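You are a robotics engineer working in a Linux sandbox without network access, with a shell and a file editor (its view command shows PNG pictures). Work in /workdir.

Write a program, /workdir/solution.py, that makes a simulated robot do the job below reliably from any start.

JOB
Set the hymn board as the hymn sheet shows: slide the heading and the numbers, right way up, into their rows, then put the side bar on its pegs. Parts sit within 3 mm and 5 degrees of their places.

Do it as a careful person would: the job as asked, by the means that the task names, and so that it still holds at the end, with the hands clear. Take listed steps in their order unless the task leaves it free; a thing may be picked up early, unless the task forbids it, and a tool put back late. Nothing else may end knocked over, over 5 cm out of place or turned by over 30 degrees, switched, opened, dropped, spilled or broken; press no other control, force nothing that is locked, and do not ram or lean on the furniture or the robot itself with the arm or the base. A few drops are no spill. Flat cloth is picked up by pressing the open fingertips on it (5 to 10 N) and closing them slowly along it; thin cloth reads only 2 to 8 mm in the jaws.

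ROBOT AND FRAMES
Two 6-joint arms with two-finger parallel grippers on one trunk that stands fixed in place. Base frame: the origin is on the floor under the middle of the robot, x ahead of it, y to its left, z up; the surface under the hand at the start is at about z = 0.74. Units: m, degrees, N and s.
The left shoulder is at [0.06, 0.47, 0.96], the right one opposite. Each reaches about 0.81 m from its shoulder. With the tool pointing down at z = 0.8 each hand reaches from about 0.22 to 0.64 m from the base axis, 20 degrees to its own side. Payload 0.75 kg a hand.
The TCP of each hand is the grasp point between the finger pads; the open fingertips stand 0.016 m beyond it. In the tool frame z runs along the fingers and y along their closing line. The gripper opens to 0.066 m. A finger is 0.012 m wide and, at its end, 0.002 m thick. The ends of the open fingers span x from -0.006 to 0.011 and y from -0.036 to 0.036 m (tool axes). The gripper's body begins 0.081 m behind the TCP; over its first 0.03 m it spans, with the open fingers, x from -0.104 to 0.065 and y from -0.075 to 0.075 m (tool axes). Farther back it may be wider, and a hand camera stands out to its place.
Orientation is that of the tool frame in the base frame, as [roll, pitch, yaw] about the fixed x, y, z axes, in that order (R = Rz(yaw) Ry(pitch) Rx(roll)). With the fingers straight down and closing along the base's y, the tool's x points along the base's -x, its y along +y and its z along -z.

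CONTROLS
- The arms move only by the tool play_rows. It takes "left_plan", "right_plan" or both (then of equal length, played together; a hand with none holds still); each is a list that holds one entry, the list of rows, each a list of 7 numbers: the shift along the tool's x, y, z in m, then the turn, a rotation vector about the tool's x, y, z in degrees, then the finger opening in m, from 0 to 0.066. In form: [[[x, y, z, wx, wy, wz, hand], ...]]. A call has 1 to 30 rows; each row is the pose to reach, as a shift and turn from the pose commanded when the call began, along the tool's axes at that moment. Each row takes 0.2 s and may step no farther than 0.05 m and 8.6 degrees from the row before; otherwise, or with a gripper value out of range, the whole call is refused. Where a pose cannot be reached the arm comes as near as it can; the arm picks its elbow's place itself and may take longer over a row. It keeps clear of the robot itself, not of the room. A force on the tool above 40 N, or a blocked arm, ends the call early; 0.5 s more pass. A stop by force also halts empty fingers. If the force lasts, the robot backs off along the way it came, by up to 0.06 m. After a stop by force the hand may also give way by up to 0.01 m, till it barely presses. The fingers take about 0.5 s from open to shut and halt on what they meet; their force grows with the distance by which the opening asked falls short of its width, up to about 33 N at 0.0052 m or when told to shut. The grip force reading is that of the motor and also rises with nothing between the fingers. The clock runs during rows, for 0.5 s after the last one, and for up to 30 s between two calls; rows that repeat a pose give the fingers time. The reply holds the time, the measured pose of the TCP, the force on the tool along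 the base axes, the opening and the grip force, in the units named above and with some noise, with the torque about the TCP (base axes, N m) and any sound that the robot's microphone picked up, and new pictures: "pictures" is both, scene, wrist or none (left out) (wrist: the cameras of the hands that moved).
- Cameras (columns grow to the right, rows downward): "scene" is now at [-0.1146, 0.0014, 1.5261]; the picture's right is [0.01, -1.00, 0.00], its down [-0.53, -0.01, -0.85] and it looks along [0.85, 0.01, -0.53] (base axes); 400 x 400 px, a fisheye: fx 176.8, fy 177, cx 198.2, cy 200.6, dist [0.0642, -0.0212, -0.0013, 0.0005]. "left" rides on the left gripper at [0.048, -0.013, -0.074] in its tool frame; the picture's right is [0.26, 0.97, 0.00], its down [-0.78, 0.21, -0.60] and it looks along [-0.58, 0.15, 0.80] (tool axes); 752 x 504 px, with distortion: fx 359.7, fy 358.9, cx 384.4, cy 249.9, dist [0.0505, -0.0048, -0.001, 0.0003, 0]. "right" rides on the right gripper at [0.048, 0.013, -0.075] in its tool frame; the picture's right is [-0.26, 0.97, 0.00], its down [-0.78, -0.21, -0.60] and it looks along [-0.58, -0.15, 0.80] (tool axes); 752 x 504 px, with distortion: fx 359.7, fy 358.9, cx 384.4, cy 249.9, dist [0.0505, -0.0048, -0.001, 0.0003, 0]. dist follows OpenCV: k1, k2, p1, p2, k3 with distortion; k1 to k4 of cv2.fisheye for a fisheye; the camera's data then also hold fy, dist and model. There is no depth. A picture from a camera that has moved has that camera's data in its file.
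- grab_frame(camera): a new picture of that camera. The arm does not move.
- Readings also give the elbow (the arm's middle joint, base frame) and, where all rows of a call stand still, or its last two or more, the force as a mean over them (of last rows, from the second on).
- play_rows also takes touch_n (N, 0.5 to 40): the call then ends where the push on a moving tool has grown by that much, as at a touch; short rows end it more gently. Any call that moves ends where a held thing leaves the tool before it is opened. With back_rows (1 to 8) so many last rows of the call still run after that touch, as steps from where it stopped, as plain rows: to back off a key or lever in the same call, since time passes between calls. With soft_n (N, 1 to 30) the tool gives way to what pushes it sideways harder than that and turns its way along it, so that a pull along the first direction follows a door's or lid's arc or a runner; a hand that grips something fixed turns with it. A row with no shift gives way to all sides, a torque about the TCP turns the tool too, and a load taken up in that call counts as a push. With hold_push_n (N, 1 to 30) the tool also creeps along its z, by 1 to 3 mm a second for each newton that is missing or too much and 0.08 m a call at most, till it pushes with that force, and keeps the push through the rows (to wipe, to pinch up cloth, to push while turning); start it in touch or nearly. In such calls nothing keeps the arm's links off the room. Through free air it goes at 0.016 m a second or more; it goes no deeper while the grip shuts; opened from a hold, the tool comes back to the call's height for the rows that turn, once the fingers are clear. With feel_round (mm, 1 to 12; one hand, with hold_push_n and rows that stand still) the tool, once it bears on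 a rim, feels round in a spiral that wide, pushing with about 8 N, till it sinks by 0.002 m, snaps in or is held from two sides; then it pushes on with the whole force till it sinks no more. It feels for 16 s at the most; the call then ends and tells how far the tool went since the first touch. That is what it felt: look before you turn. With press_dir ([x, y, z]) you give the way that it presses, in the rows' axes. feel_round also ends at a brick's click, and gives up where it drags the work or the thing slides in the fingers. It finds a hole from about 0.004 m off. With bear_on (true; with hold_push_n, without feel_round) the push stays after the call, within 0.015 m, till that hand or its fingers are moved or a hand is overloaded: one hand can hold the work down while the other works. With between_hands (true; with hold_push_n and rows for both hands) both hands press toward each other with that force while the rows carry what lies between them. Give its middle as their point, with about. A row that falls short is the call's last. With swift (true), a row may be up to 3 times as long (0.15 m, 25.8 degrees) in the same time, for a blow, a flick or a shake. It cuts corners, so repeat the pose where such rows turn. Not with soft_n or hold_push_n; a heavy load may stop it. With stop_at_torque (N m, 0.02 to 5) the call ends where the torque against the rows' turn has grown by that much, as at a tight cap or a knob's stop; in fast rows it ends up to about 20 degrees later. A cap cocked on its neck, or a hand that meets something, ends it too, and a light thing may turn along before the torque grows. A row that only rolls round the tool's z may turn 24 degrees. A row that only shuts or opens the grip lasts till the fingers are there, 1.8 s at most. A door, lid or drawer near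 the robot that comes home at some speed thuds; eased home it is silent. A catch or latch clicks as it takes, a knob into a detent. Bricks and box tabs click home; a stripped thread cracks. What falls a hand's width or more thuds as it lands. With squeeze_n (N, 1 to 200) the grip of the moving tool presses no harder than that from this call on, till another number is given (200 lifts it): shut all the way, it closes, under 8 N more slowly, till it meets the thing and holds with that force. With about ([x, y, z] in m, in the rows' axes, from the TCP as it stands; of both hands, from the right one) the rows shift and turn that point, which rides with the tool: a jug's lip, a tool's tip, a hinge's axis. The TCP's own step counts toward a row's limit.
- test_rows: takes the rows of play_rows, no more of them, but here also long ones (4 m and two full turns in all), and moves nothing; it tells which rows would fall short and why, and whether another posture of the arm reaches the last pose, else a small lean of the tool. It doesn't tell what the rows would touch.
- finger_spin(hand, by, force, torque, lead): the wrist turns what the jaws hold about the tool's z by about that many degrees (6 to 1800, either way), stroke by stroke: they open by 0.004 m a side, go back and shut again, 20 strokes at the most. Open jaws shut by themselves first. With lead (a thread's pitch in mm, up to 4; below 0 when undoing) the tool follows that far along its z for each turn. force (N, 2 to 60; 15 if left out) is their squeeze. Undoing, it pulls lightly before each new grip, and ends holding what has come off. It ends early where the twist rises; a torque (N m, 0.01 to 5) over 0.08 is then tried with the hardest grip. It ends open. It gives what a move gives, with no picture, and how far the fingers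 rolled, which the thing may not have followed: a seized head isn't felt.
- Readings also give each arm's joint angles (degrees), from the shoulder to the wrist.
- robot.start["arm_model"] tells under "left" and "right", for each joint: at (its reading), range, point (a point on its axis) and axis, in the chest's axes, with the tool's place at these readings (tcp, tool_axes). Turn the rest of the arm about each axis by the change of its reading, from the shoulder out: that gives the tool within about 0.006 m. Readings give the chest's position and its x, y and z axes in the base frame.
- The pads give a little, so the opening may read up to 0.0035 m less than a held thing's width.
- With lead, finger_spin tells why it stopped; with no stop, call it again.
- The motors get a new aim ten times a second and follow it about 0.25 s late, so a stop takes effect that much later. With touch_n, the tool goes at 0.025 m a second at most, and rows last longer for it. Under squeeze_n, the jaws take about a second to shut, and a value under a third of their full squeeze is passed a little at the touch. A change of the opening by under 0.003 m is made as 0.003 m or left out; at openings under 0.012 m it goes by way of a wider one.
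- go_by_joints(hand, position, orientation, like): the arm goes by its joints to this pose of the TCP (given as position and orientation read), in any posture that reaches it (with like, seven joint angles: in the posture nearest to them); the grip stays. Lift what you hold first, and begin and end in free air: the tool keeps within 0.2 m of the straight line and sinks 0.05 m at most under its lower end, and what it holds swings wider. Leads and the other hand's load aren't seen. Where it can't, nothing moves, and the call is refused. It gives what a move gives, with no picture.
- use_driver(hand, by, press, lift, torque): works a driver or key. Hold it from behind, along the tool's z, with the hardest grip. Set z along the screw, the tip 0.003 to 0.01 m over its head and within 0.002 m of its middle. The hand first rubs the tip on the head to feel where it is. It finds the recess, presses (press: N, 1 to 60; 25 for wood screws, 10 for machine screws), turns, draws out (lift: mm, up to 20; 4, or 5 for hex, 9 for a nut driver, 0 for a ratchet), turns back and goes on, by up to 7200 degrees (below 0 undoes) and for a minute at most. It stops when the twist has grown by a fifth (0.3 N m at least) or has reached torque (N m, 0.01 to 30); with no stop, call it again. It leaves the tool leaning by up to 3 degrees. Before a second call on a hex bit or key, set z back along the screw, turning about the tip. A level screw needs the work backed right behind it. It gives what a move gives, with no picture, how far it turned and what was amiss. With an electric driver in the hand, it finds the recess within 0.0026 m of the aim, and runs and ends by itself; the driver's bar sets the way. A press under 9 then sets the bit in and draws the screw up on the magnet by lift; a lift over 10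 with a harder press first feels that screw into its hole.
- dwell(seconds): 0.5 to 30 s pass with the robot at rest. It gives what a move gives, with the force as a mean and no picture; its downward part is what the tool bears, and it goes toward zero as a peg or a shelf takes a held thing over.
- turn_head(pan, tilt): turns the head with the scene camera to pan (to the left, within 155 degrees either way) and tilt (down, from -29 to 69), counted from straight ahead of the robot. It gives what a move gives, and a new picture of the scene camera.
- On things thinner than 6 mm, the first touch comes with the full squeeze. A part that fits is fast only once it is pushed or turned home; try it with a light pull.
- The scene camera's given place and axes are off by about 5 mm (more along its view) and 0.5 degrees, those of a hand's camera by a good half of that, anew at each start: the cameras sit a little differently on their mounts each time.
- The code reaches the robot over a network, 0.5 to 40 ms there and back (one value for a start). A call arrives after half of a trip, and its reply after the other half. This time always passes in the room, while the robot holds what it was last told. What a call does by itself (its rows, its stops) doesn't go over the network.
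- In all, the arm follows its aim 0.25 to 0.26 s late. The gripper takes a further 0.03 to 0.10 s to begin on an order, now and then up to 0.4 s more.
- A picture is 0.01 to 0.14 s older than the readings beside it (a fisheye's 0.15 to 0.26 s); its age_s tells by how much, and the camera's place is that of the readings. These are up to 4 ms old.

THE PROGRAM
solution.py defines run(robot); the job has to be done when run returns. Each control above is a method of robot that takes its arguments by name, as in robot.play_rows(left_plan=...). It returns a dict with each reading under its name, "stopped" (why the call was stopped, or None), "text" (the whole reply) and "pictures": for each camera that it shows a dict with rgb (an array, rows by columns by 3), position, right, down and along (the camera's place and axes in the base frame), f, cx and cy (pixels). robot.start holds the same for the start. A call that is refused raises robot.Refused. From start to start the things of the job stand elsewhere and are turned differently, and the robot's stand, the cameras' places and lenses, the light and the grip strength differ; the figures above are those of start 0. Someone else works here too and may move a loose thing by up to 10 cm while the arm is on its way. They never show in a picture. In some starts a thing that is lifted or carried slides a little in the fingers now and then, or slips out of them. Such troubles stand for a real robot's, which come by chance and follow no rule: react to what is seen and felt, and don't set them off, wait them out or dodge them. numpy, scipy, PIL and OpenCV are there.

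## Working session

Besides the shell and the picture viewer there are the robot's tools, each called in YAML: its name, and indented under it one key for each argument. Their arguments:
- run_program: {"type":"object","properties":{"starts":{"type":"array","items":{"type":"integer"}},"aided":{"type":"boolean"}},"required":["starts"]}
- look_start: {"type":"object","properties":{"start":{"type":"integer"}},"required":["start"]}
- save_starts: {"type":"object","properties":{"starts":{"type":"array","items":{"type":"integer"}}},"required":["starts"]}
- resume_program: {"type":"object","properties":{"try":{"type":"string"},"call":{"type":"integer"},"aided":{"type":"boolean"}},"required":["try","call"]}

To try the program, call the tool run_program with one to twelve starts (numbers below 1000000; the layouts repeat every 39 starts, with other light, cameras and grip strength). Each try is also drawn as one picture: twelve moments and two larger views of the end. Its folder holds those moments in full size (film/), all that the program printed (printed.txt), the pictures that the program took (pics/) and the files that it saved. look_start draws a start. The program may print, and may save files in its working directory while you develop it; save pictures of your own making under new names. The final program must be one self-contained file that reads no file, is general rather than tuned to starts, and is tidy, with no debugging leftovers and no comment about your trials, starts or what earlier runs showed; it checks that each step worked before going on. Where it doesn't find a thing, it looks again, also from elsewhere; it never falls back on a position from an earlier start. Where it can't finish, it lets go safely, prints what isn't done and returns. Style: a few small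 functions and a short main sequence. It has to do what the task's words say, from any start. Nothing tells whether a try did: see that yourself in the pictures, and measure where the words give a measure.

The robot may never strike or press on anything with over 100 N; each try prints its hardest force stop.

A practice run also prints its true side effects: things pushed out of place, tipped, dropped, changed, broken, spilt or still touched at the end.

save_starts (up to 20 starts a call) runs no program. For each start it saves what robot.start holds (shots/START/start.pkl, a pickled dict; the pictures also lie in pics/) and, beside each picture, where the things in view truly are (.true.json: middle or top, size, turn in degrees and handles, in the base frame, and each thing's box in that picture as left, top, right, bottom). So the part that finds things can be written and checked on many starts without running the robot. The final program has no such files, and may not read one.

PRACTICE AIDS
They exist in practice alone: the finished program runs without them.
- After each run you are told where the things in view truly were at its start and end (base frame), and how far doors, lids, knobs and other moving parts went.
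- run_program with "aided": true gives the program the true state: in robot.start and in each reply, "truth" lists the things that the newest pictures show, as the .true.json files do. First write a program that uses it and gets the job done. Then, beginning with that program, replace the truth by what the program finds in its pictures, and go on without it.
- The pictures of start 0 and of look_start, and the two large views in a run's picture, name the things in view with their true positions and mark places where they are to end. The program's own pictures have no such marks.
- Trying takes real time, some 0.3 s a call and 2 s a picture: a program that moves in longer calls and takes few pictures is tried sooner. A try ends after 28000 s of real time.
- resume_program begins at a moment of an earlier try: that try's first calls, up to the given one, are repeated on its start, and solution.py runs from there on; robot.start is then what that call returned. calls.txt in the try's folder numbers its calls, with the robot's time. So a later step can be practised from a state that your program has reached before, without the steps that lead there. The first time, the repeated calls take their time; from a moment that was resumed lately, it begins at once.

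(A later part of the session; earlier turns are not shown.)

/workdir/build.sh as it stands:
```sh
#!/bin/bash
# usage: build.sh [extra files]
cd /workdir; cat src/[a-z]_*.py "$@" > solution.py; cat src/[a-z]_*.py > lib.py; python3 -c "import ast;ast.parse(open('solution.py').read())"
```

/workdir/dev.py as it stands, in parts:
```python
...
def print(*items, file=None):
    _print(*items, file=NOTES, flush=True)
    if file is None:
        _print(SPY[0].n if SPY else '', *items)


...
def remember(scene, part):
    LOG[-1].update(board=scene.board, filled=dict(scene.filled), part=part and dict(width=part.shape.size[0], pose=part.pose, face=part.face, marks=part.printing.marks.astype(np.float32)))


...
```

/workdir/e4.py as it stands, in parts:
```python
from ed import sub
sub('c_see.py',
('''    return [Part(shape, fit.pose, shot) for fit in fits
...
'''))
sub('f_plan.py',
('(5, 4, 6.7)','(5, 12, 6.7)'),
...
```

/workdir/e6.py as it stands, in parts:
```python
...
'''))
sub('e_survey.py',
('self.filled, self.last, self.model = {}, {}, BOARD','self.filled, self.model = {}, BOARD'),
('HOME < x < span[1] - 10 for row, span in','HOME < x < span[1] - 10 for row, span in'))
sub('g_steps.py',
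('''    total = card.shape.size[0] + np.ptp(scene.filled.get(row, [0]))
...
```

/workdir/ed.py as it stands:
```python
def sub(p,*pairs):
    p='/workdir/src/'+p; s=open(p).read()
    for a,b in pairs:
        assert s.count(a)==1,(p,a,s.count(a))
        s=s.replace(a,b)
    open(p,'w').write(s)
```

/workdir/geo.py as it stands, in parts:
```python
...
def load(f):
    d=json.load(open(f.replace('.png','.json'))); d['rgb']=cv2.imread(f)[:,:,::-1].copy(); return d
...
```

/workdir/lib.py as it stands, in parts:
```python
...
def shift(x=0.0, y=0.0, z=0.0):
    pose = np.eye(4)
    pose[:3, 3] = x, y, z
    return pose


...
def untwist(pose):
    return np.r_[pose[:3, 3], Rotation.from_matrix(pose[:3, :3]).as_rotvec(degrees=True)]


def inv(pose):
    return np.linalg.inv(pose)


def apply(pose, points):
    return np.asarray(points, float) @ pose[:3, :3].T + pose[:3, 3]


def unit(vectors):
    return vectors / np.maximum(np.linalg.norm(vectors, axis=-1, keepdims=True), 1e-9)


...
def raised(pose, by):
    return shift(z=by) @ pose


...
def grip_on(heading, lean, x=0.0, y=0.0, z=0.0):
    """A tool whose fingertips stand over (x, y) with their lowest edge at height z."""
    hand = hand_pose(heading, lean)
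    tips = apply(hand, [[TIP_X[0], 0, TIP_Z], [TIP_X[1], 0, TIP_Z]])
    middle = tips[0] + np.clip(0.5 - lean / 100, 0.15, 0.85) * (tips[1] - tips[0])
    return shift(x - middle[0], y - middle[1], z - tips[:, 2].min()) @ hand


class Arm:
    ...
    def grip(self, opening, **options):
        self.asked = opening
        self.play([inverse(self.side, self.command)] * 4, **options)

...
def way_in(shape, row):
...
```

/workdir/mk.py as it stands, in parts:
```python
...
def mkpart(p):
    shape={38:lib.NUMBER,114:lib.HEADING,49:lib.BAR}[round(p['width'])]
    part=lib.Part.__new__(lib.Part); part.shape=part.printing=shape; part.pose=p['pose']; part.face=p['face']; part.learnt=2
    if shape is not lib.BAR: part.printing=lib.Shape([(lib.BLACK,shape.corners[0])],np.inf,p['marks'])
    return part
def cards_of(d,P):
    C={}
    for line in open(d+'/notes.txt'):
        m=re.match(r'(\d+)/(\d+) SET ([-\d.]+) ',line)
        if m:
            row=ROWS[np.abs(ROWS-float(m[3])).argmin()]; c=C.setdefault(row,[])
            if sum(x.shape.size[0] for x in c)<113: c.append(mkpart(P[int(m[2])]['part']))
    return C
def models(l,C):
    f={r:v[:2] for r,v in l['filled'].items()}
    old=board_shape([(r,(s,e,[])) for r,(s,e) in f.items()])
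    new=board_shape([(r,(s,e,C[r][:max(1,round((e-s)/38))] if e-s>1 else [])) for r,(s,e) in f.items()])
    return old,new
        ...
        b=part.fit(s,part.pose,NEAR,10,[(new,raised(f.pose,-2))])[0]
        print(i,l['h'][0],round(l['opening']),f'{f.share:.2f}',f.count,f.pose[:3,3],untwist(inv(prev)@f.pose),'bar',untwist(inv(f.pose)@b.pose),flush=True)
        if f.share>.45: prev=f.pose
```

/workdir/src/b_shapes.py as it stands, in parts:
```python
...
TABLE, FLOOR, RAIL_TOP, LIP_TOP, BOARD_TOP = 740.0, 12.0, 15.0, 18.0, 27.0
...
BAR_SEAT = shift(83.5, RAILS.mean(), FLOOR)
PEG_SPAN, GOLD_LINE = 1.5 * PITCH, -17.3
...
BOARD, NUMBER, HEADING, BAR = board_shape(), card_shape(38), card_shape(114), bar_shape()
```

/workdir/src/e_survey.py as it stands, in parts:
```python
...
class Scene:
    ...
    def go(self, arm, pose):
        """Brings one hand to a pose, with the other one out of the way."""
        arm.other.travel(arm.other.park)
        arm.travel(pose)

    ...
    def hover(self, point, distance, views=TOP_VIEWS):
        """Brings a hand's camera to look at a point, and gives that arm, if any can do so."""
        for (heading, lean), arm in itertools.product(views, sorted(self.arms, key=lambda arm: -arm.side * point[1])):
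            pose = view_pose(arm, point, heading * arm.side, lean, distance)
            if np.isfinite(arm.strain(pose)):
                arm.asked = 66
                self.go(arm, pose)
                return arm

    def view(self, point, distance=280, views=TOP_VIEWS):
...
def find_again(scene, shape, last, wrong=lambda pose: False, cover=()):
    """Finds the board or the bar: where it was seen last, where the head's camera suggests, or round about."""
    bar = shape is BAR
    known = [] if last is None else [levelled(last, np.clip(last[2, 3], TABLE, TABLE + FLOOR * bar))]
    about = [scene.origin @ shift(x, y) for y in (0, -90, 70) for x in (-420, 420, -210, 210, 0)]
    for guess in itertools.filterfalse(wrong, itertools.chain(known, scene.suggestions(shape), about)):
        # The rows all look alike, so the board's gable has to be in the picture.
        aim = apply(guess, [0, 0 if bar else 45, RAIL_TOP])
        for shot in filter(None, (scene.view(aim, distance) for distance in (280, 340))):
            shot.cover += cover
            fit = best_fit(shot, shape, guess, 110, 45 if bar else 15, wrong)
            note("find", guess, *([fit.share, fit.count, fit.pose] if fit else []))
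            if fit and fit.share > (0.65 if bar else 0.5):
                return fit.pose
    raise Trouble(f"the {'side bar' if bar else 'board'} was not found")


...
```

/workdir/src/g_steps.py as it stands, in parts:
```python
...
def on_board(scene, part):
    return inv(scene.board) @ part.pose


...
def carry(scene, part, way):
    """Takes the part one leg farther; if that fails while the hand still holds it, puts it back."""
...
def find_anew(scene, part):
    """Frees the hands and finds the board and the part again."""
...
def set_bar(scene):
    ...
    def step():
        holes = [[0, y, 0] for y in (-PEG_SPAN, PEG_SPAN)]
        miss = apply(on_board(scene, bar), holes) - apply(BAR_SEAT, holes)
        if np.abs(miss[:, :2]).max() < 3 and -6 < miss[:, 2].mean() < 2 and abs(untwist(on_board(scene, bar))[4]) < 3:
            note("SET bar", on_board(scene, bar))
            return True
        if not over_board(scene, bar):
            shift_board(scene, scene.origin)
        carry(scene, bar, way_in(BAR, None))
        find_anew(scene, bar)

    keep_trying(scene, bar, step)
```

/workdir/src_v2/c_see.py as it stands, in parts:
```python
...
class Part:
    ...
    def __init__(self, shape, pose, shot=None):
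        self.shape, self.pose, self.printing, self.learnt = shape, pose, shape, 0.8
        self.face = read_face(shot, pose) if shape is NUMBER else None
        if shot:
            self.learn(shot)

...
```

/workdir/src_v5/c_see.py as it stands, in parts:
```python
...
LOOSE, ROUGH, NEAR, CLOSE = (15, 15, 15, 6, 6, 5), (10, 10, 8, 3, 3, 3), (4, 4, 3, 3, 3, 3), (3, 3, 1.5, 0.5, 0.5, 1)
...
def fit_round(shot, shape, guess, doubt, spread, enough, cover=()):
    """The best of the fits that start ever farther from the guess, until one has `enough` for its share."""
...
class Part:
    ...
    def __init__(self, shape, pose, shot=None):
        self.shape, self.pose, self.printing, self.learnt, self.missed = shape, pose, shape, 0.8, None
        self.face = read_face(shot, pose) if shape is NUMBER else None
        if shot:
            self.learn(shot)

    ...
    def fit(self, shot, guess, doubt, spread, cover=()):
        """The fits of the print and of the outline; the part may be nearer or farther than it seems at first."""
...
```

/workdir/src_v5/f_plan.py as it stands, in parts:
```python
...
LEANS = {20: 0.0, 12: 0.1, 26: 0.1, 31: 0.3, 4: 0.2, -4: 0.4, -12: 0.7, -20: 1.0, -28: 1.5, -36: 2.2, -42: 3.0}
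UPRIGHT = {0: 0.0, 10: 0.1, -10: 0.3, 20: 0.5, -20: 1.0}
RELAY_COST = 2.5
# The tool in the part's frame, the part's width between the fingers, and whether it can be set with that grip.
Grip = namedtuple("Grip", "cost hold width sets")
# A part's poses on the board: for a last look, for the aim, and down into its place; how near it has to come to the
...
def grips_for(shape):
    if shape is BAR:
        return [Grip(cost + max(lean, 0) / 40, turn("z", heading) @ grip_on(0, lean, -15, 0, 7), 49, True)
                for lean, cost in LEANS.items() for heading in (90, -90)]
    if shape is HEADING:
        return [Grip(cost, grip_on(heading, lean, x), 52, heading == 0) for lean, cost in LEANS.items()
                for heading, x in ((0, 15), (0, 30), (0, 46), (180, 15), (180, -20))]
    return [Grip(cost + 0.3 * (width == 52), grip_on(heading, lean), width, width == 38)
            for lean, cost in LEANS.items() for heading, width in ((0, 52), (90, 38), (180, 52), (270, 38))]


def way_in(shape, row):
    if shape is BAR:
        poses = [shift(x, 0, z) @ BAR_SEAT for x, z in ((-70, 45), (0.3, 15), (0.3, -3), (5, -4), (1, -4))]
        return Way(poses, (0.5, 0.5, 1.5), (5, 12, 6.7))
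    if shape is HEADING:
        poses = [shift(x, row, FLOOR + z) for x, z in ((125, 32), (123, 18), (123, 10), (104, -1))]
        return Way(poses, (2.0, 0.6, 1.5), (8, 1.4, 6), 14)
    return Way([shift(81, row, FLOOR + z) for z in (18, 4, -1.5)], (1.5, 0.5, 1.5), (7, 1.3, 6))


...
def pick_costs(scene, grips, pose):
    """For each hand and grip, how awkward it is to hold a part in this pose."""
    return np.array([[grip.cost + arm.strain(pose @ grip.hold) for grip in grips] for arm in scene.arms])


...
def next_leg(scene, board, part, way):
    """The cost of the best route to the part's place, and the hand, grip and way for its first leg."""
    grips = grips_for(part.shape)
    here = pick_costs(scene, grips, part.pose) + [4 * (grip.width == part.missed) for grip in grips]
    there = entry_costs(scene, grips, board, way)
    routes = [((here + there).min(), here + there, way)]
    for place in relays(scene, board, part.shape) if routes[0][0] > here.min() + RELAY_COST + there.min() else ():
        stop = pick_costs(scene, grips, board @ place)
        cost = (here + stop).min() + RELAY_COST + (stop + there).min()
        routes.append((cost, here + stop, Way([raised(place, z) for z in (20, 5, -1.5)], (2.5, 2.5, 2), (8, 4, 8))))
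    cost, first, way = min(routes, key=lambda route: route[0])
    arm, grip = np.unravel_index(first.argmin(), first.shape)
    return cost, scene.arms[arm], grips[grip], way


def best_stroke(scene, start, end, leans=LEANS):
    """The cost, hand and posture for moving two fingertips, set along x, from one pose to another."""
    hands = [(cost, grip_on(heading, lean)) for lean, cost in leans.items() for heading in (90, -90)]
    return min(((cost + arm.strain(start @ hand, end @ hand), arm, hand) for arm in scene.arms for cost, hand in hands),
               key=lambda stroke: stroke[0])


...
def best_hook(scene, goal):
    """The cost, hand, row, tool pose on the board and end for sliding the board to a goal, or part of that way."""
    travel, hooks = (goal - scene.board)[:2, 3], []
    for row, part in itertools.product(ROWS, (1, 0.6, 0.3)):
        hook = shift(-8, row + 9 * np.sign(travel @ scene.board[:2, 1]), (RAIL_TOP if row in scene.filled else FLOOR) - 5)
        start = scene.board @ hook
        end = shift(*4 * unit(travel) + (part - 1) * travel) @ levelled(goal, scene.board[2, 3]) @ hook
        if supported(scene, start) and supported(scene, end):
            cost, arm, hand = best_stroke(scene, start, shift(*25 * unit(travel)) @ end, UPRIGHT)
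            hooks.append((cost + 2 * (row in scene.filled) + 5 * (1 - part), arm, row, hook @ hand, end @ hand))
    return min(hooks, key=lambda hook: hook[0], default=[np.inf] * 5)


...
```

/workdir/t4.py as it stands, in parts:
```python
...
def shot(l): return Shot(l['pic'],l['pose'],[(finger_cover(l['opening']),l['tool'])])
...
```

```bash
cd /workdir && cat > e7.py <<'E'
from ed import sub
sub('e_survey.py',
('''        # The rows all look alike, so the board's gable has to be in the picture.
        aim = apply(guess, [0, 0 if bar else 45, RAIL_TOP])
''','''        # Close to the robot its trunk hides the near end, so the far end has to be in the picture.
        aim = guess[:3, 3] + [np.clip(480 - guess[0, 3], 0, 45), 0, RAIL_TOP]
'''))
sub('f_plan.py',
('UPRIGHT = {0: 0.0, 10: 0.1, -10: 0.3, 20: 0.5, -20: 1.0}','''# Leaning fingertips slip over a rail, the more so where cards leave little of it to hook.
HOOK_LEANS = {0: 0.0, 10: 0.1, -10: 0.3, 20: 1.0, -20: 1.5}'''),
('''            cost, arm, hand = best_stroke(scene, start, shift(*25 * unit(travel)) @ end, UPRIGHT)
''','''            leans = {lean: cost * (5 if row in scene.filled else 1) for lean, cost in HOOK_LEANS.items()}
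            cost, arm, hand = best_stroke(scene, start, shift(*25 * unit(travel)) @ end, leans)
'''),
('((-70, 45), (0.3, 15),','((0.3, 29), (0.3, 15),'),
('''Grip = namedtuple("Grip", "cost hold width sets")''','''Grip = namedtuple("Grip", "cost lean hold width sets")'''),
('Grip(cost + max(lean, 0) / 40, turn','Grip(cost + max(lean, 0) / 40, lean, turn'),
('Grip(cost, grip_on(heading, lean, x)','Grip(cost, lean, grip_on(heading, lean, x)'),
('(width == 52), grip_on','(width == 52), lean, grip_on'),
('''    here = pick_costs(scene, grips, part.pose) + [4 * (grip.width == part.missed) for grip in grips]
''','''    shunned = [4 * (grip.width == part.missed) + 0.25 * part.leans_tried.count(grip.lean) for grip in grips]
    here = pick_costs(scene, grips, part.pose) + shunned
'''))
sub('c_see.py',
('''        self.shape, self.pose, self.printing, self.learnt, self.missed = shape, pose, shape, 0.8, None
''','''        self.shape, self.pose, self.printing, self.learnt = shape, pose, shape, 0.8
        self.missed, self.leans_tried = None, []
'''))
sub('g_steps.py',
('''    arm.asked = 66
    scene.go(arm, raised(part.pose @ grip.hold, 32))
''','''    arm.asked = 66
    part.leans_tried.append(grip.lean)
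    scene.go(arm, raised(part.pose @ grip.hold, 32))
'''))
E
python3 e7.py && ./build.sh dev.py && cat > mk3.py <<'E'
from mk import *
for d in sys.argv[1:]:
    r=d.split('/')[-1].replace('_start','_'); L,P=load(r); C=cards_of(d,P)
    for i,l in enumerate(P):
        if 'board' not in l or not l['part'] or round(l['part']['width'])!=49: continue
        if not (l['opening']>60 and 'board' in P[i-1] and P[i-1]['opening']<55): continue
        if abs((inv(l['board'])@l['part']['pose'])[0,3]-83)>10: continue
        o=[]
        for l in P[i-1:i+1]:
            old,new=models(l,C); part=mkpart(l['part']); s=shot(l)
            f=fit_round(s,new,l['board'],CLOSE,10,0.65,[(BAR,part.pose)])
            b=part.fit(s,part.pose,NEAR,10,[(new,raised(f.pose,-2))])[0]
            o+=[f'{f.share:.2f}',f.count,untwist(inv(f.pose)@b.pose)]
        print(r,i,l['h'][0],*o,flush=True)
E
(python3 mk3.py runs/034* > o1.txt & python3 mk3.py runs/036* > o2.txt; wait); cat o1.txt o2.txt | sed -e 's/  */ /g; s/\[ /[/g; s/ \]/]/g'
```

```text
034_79 128 l 0.69 116 [83.3 -21.2 11.6 -0. 0. -0.6] 0.68 206 [83.4 -20.6 11.7 0.1 0.3 -0.1]
034_81 191 l 0.58 91 [83.3 -20.1 12.3 0.1 -0.5 0.1] 0.61 200 [83.3 -20. 12.7 0.3 -0. 0.1]
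034_82 163 r 0.73 237 [83.1 -22. 11.8 0.1 0.1 -0.1] 0.74 453 [83. -21.8 12. 0.1 0.1 -0.1]
034_84 143 l 0.75 245 [83.8 -21.2 11.4 0.3 -0.3 0.1] 0.73 418 [83.8 -21.2 11.4 0.3 0.2 0.2]
034_85 153 l 0.65 233 [83.1 -21.6 11.3 0.4 -0.4 -0.2] 0.70 425 [83.1 -21.4 11.1 0.4 0. -0.2]
034_88 135 r 0.61 202 [82.5 -20.2 12.3 -0.3 0.2 0.1] 0.63 409 [82.7 -20.7 12.7 0.1 -0.1 -0.1]
034_89 166 r 0.75 246 [83.9 -21.3 13.1 0.3 -0.6 -0.2] 0.69 390 [83.8 -21.2 13.1 0.3 0.2 -0.1]
034_90 173 r 0.65 219 [83.9 -21.2 13.4 0.4 0.1 -0.1] 0.63 359 [84. -21.1 13.6 0.6 -0.2 -0.2]
034_91 183 r 0.75 208 [83.9 -20.7 13.5 0.3 -0. -0.4] 0.70 451 [83.4 -20.4 13.1 0.2 -0.2 -0.1]
034_93 201 r 0.72 239 [83.6 -20.2 13.4 0.3 -1.3 -0.2] 0.66 397 [83.3 -20.3 13.1 0.4 -0.1 -0.3]
034_94 187 l 0.81 92 [83.2 -20.3 12.7 0. 0.8 0.] 0.69 219 [83.5 -20.5 12.2 0.2 0. -0.]
034_96 196 l 0.69 223 [82.2 -21.5 11.2 0.1 0. -0.] 0.69 437 [82.2 -21.6 11.2 -0. 0.4 -0.]
036_100 174 r 0.70 294 [83.5 -20.7 13.3 0.3 0.6 -0.2] 0.67 454 [83.2 -20.7 12.9 0.3 -0.1 -0.2]
036_101 183 r 0.65 198 [83. -20.5 12.3 -0.1 0.1 -0.1] 0.63 412 [83.1 -20.8 12.9 0.3 -0.1 -0.2]
036_102 120 l 0.76 255 [83.3 -22.3 12.2 0. -0.4 -0.1] 0.69 411 [83.2 -22.1 12.1 -0.1 0.3 -0.1]
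036_103 156 r 0.72 244 [83.8 -21.4 12.6 0.2 -0.3 -0.2] 0.68 434 [83.8 -21.1 12.9 0.3 -0.1 -0.3]
036_104 167 r 0.76 249 [83.6 -21.7 12.7 0.2 0.1 -0.] 0.72 485 [83.6 -21.3 13.2 0.3 0. 0.]
036_104 183 r 0.76 258 [82.9 -20.8 13. 0.4 -0.4 -0.1] 0.75 485 [82.7 -20.4 13.3 0.2 -0.6 -0.1]
036_104 199 r 0.76 254 [83.1 -21.1 12.9 0.2 -0. -0.1] 0.74 484 [82.9 -21.1 13. 0.2 0.2 -0.]
036_105 147 l 0.69 101 [83.1 -20.2 13.1 -0. 0.1 -0.1] 0.75 228 [83.3 -20.4 12.5 -0. 0.3 -0.1]
036_106 205 r 0.62 192 [83. -20.1 12. -0.3 -0.3 0.] 0.65 428 [83.2 -20.6 13.2 0.4 -0.1 -0.2]
036_106 225 r 0.52 151 [83. -20.2 10.8 -0.7 -0.7 0.1] 0.64 399 [83.2 -20.7 12.3 0.2 0.4 -0.3]
036_107 152 l 0.70 232 [83.8 -21.6 12.4 -0.1 -0.7 0.] 0.65 382 [83.4 -21.4 11.6 0.1 -0.1 -0.]
036_97 130 l 0.78 252 [83.5 -21.9 12.1 0.2 -0.4 -0.1] 0.73 388 [83.5 -21.8 12.3 0.2 -0.2 -0.1]
036_97 138 l 0.80 98 [83.4 -20.6 12. 0.1 -0.1 -0.1] 0.74 195 [83.3 -20.8 11.5 0.1 0.3 -0.1]
036_98 157 r 0.71 214 [83.2 -20.9 13. 0.3 -0.3 -0.3] 0.74 467 [83.1 -20.7 13.4 0.5 -0. -0.4]
036_99 153 r 0.59 189 [83.3 -21.5 12.3 0.3 -0. 0.1] 0.62 401 [83.3 -21.6 12.6 0.4 0.5 -0.1]
```

```bash
cd /workdir && cat > e8.py <<'E'
from ed import sub
sub('g_steps.py',
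('''        holes = [[0, y, 0] for y in (-PEG_SPAN, PEG_SPAN)]
        miss = apply(on_board(scene, bar), holes) - apply(BAR_SEAT, holes)
        if np.abs(miss[:, :2]).max() < 3 and -6 < miss[:, 2].mean() < 2 and abs(untwist(on_board(scene, bar))[4]) < 3:
''','''        if np.all(np.abs(untwist(inv(BAR_SEAT) @ on_board(scene, bar))) < (2.5, 2.5, 2.5, 1.2, 2.5, 1.2)):
'''),
('''        carry(scene, bar, way_in(BAR, None))
        find_anew(scene, bar)
''','''        carry(scene, bar, way_in(BAR, None))
'''))
E
python3 e8.py && sed -i 's/filled=dict(scene.filled)/filled={r: v[:2] for r, v in scene.filled.items()}/' dev.py && ./build.sh dev.py && grep -n "span\|scene.last" src/*.py && timeout 200 python3 feas3.py 0 26 2>&1 | tail -3; cat ends.py
```

```text
src/b_shapes.py:20:    """The eight corners of a box, whose top may span other ranges than its foot."""
src/b_shapes.py:105:def finger_pair(opening, spans):
src/b_shapes.py:106:    """The blocks of both fingers; each span is given for the finger on the tool's +y side."""
src/b_shapes.py:107:    blocks = [block(*span) + [0, opening / 2, 0] for span in spans]
src/e_survey.py:192:        return z < LIP_TOP and any(abs(y - row) < 6 and HOME < x < span[1] - 10 for row, span in scene.filled.items())
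26 [527.  18.] [-120] H603:r4 r20 r20 l20r20 l20 l26 r20 [+63] [+42] l31 r20 l12r20 l31 l20 l20 [+15] B:l-4r20 6
import cv2,numpy as np,sys,glob
from mont import mont
from rl import *
from lib import *
ims=[]
for d in sorted(glob.glob(f'runs/{int(sys.argv[1]):03d}_*'),key=lambda d:int(d.split('start')[1])):
    s=d.split('start')[1]; L,P=load(f'{sys.argv[1]}_{s}')
    l=[p for p in P if p['tag']=='view'][-1]; B=[p for p in P if 'board' in p][-1]['board']
    v=shot(l).flat_view(B@shift(0,-15,15),(120,170),1.0)[::-1,:,::-1]
    im=np.ascontiguousarray((255*(v/255.).clip(0,1)**.8).astype(np.uint8)); cv2.putText(im,s,(5,18),0,.6,(0,255,0),2); ims.append(im)
cv2.imwrite('v/a.png',mont(ims,6))
```

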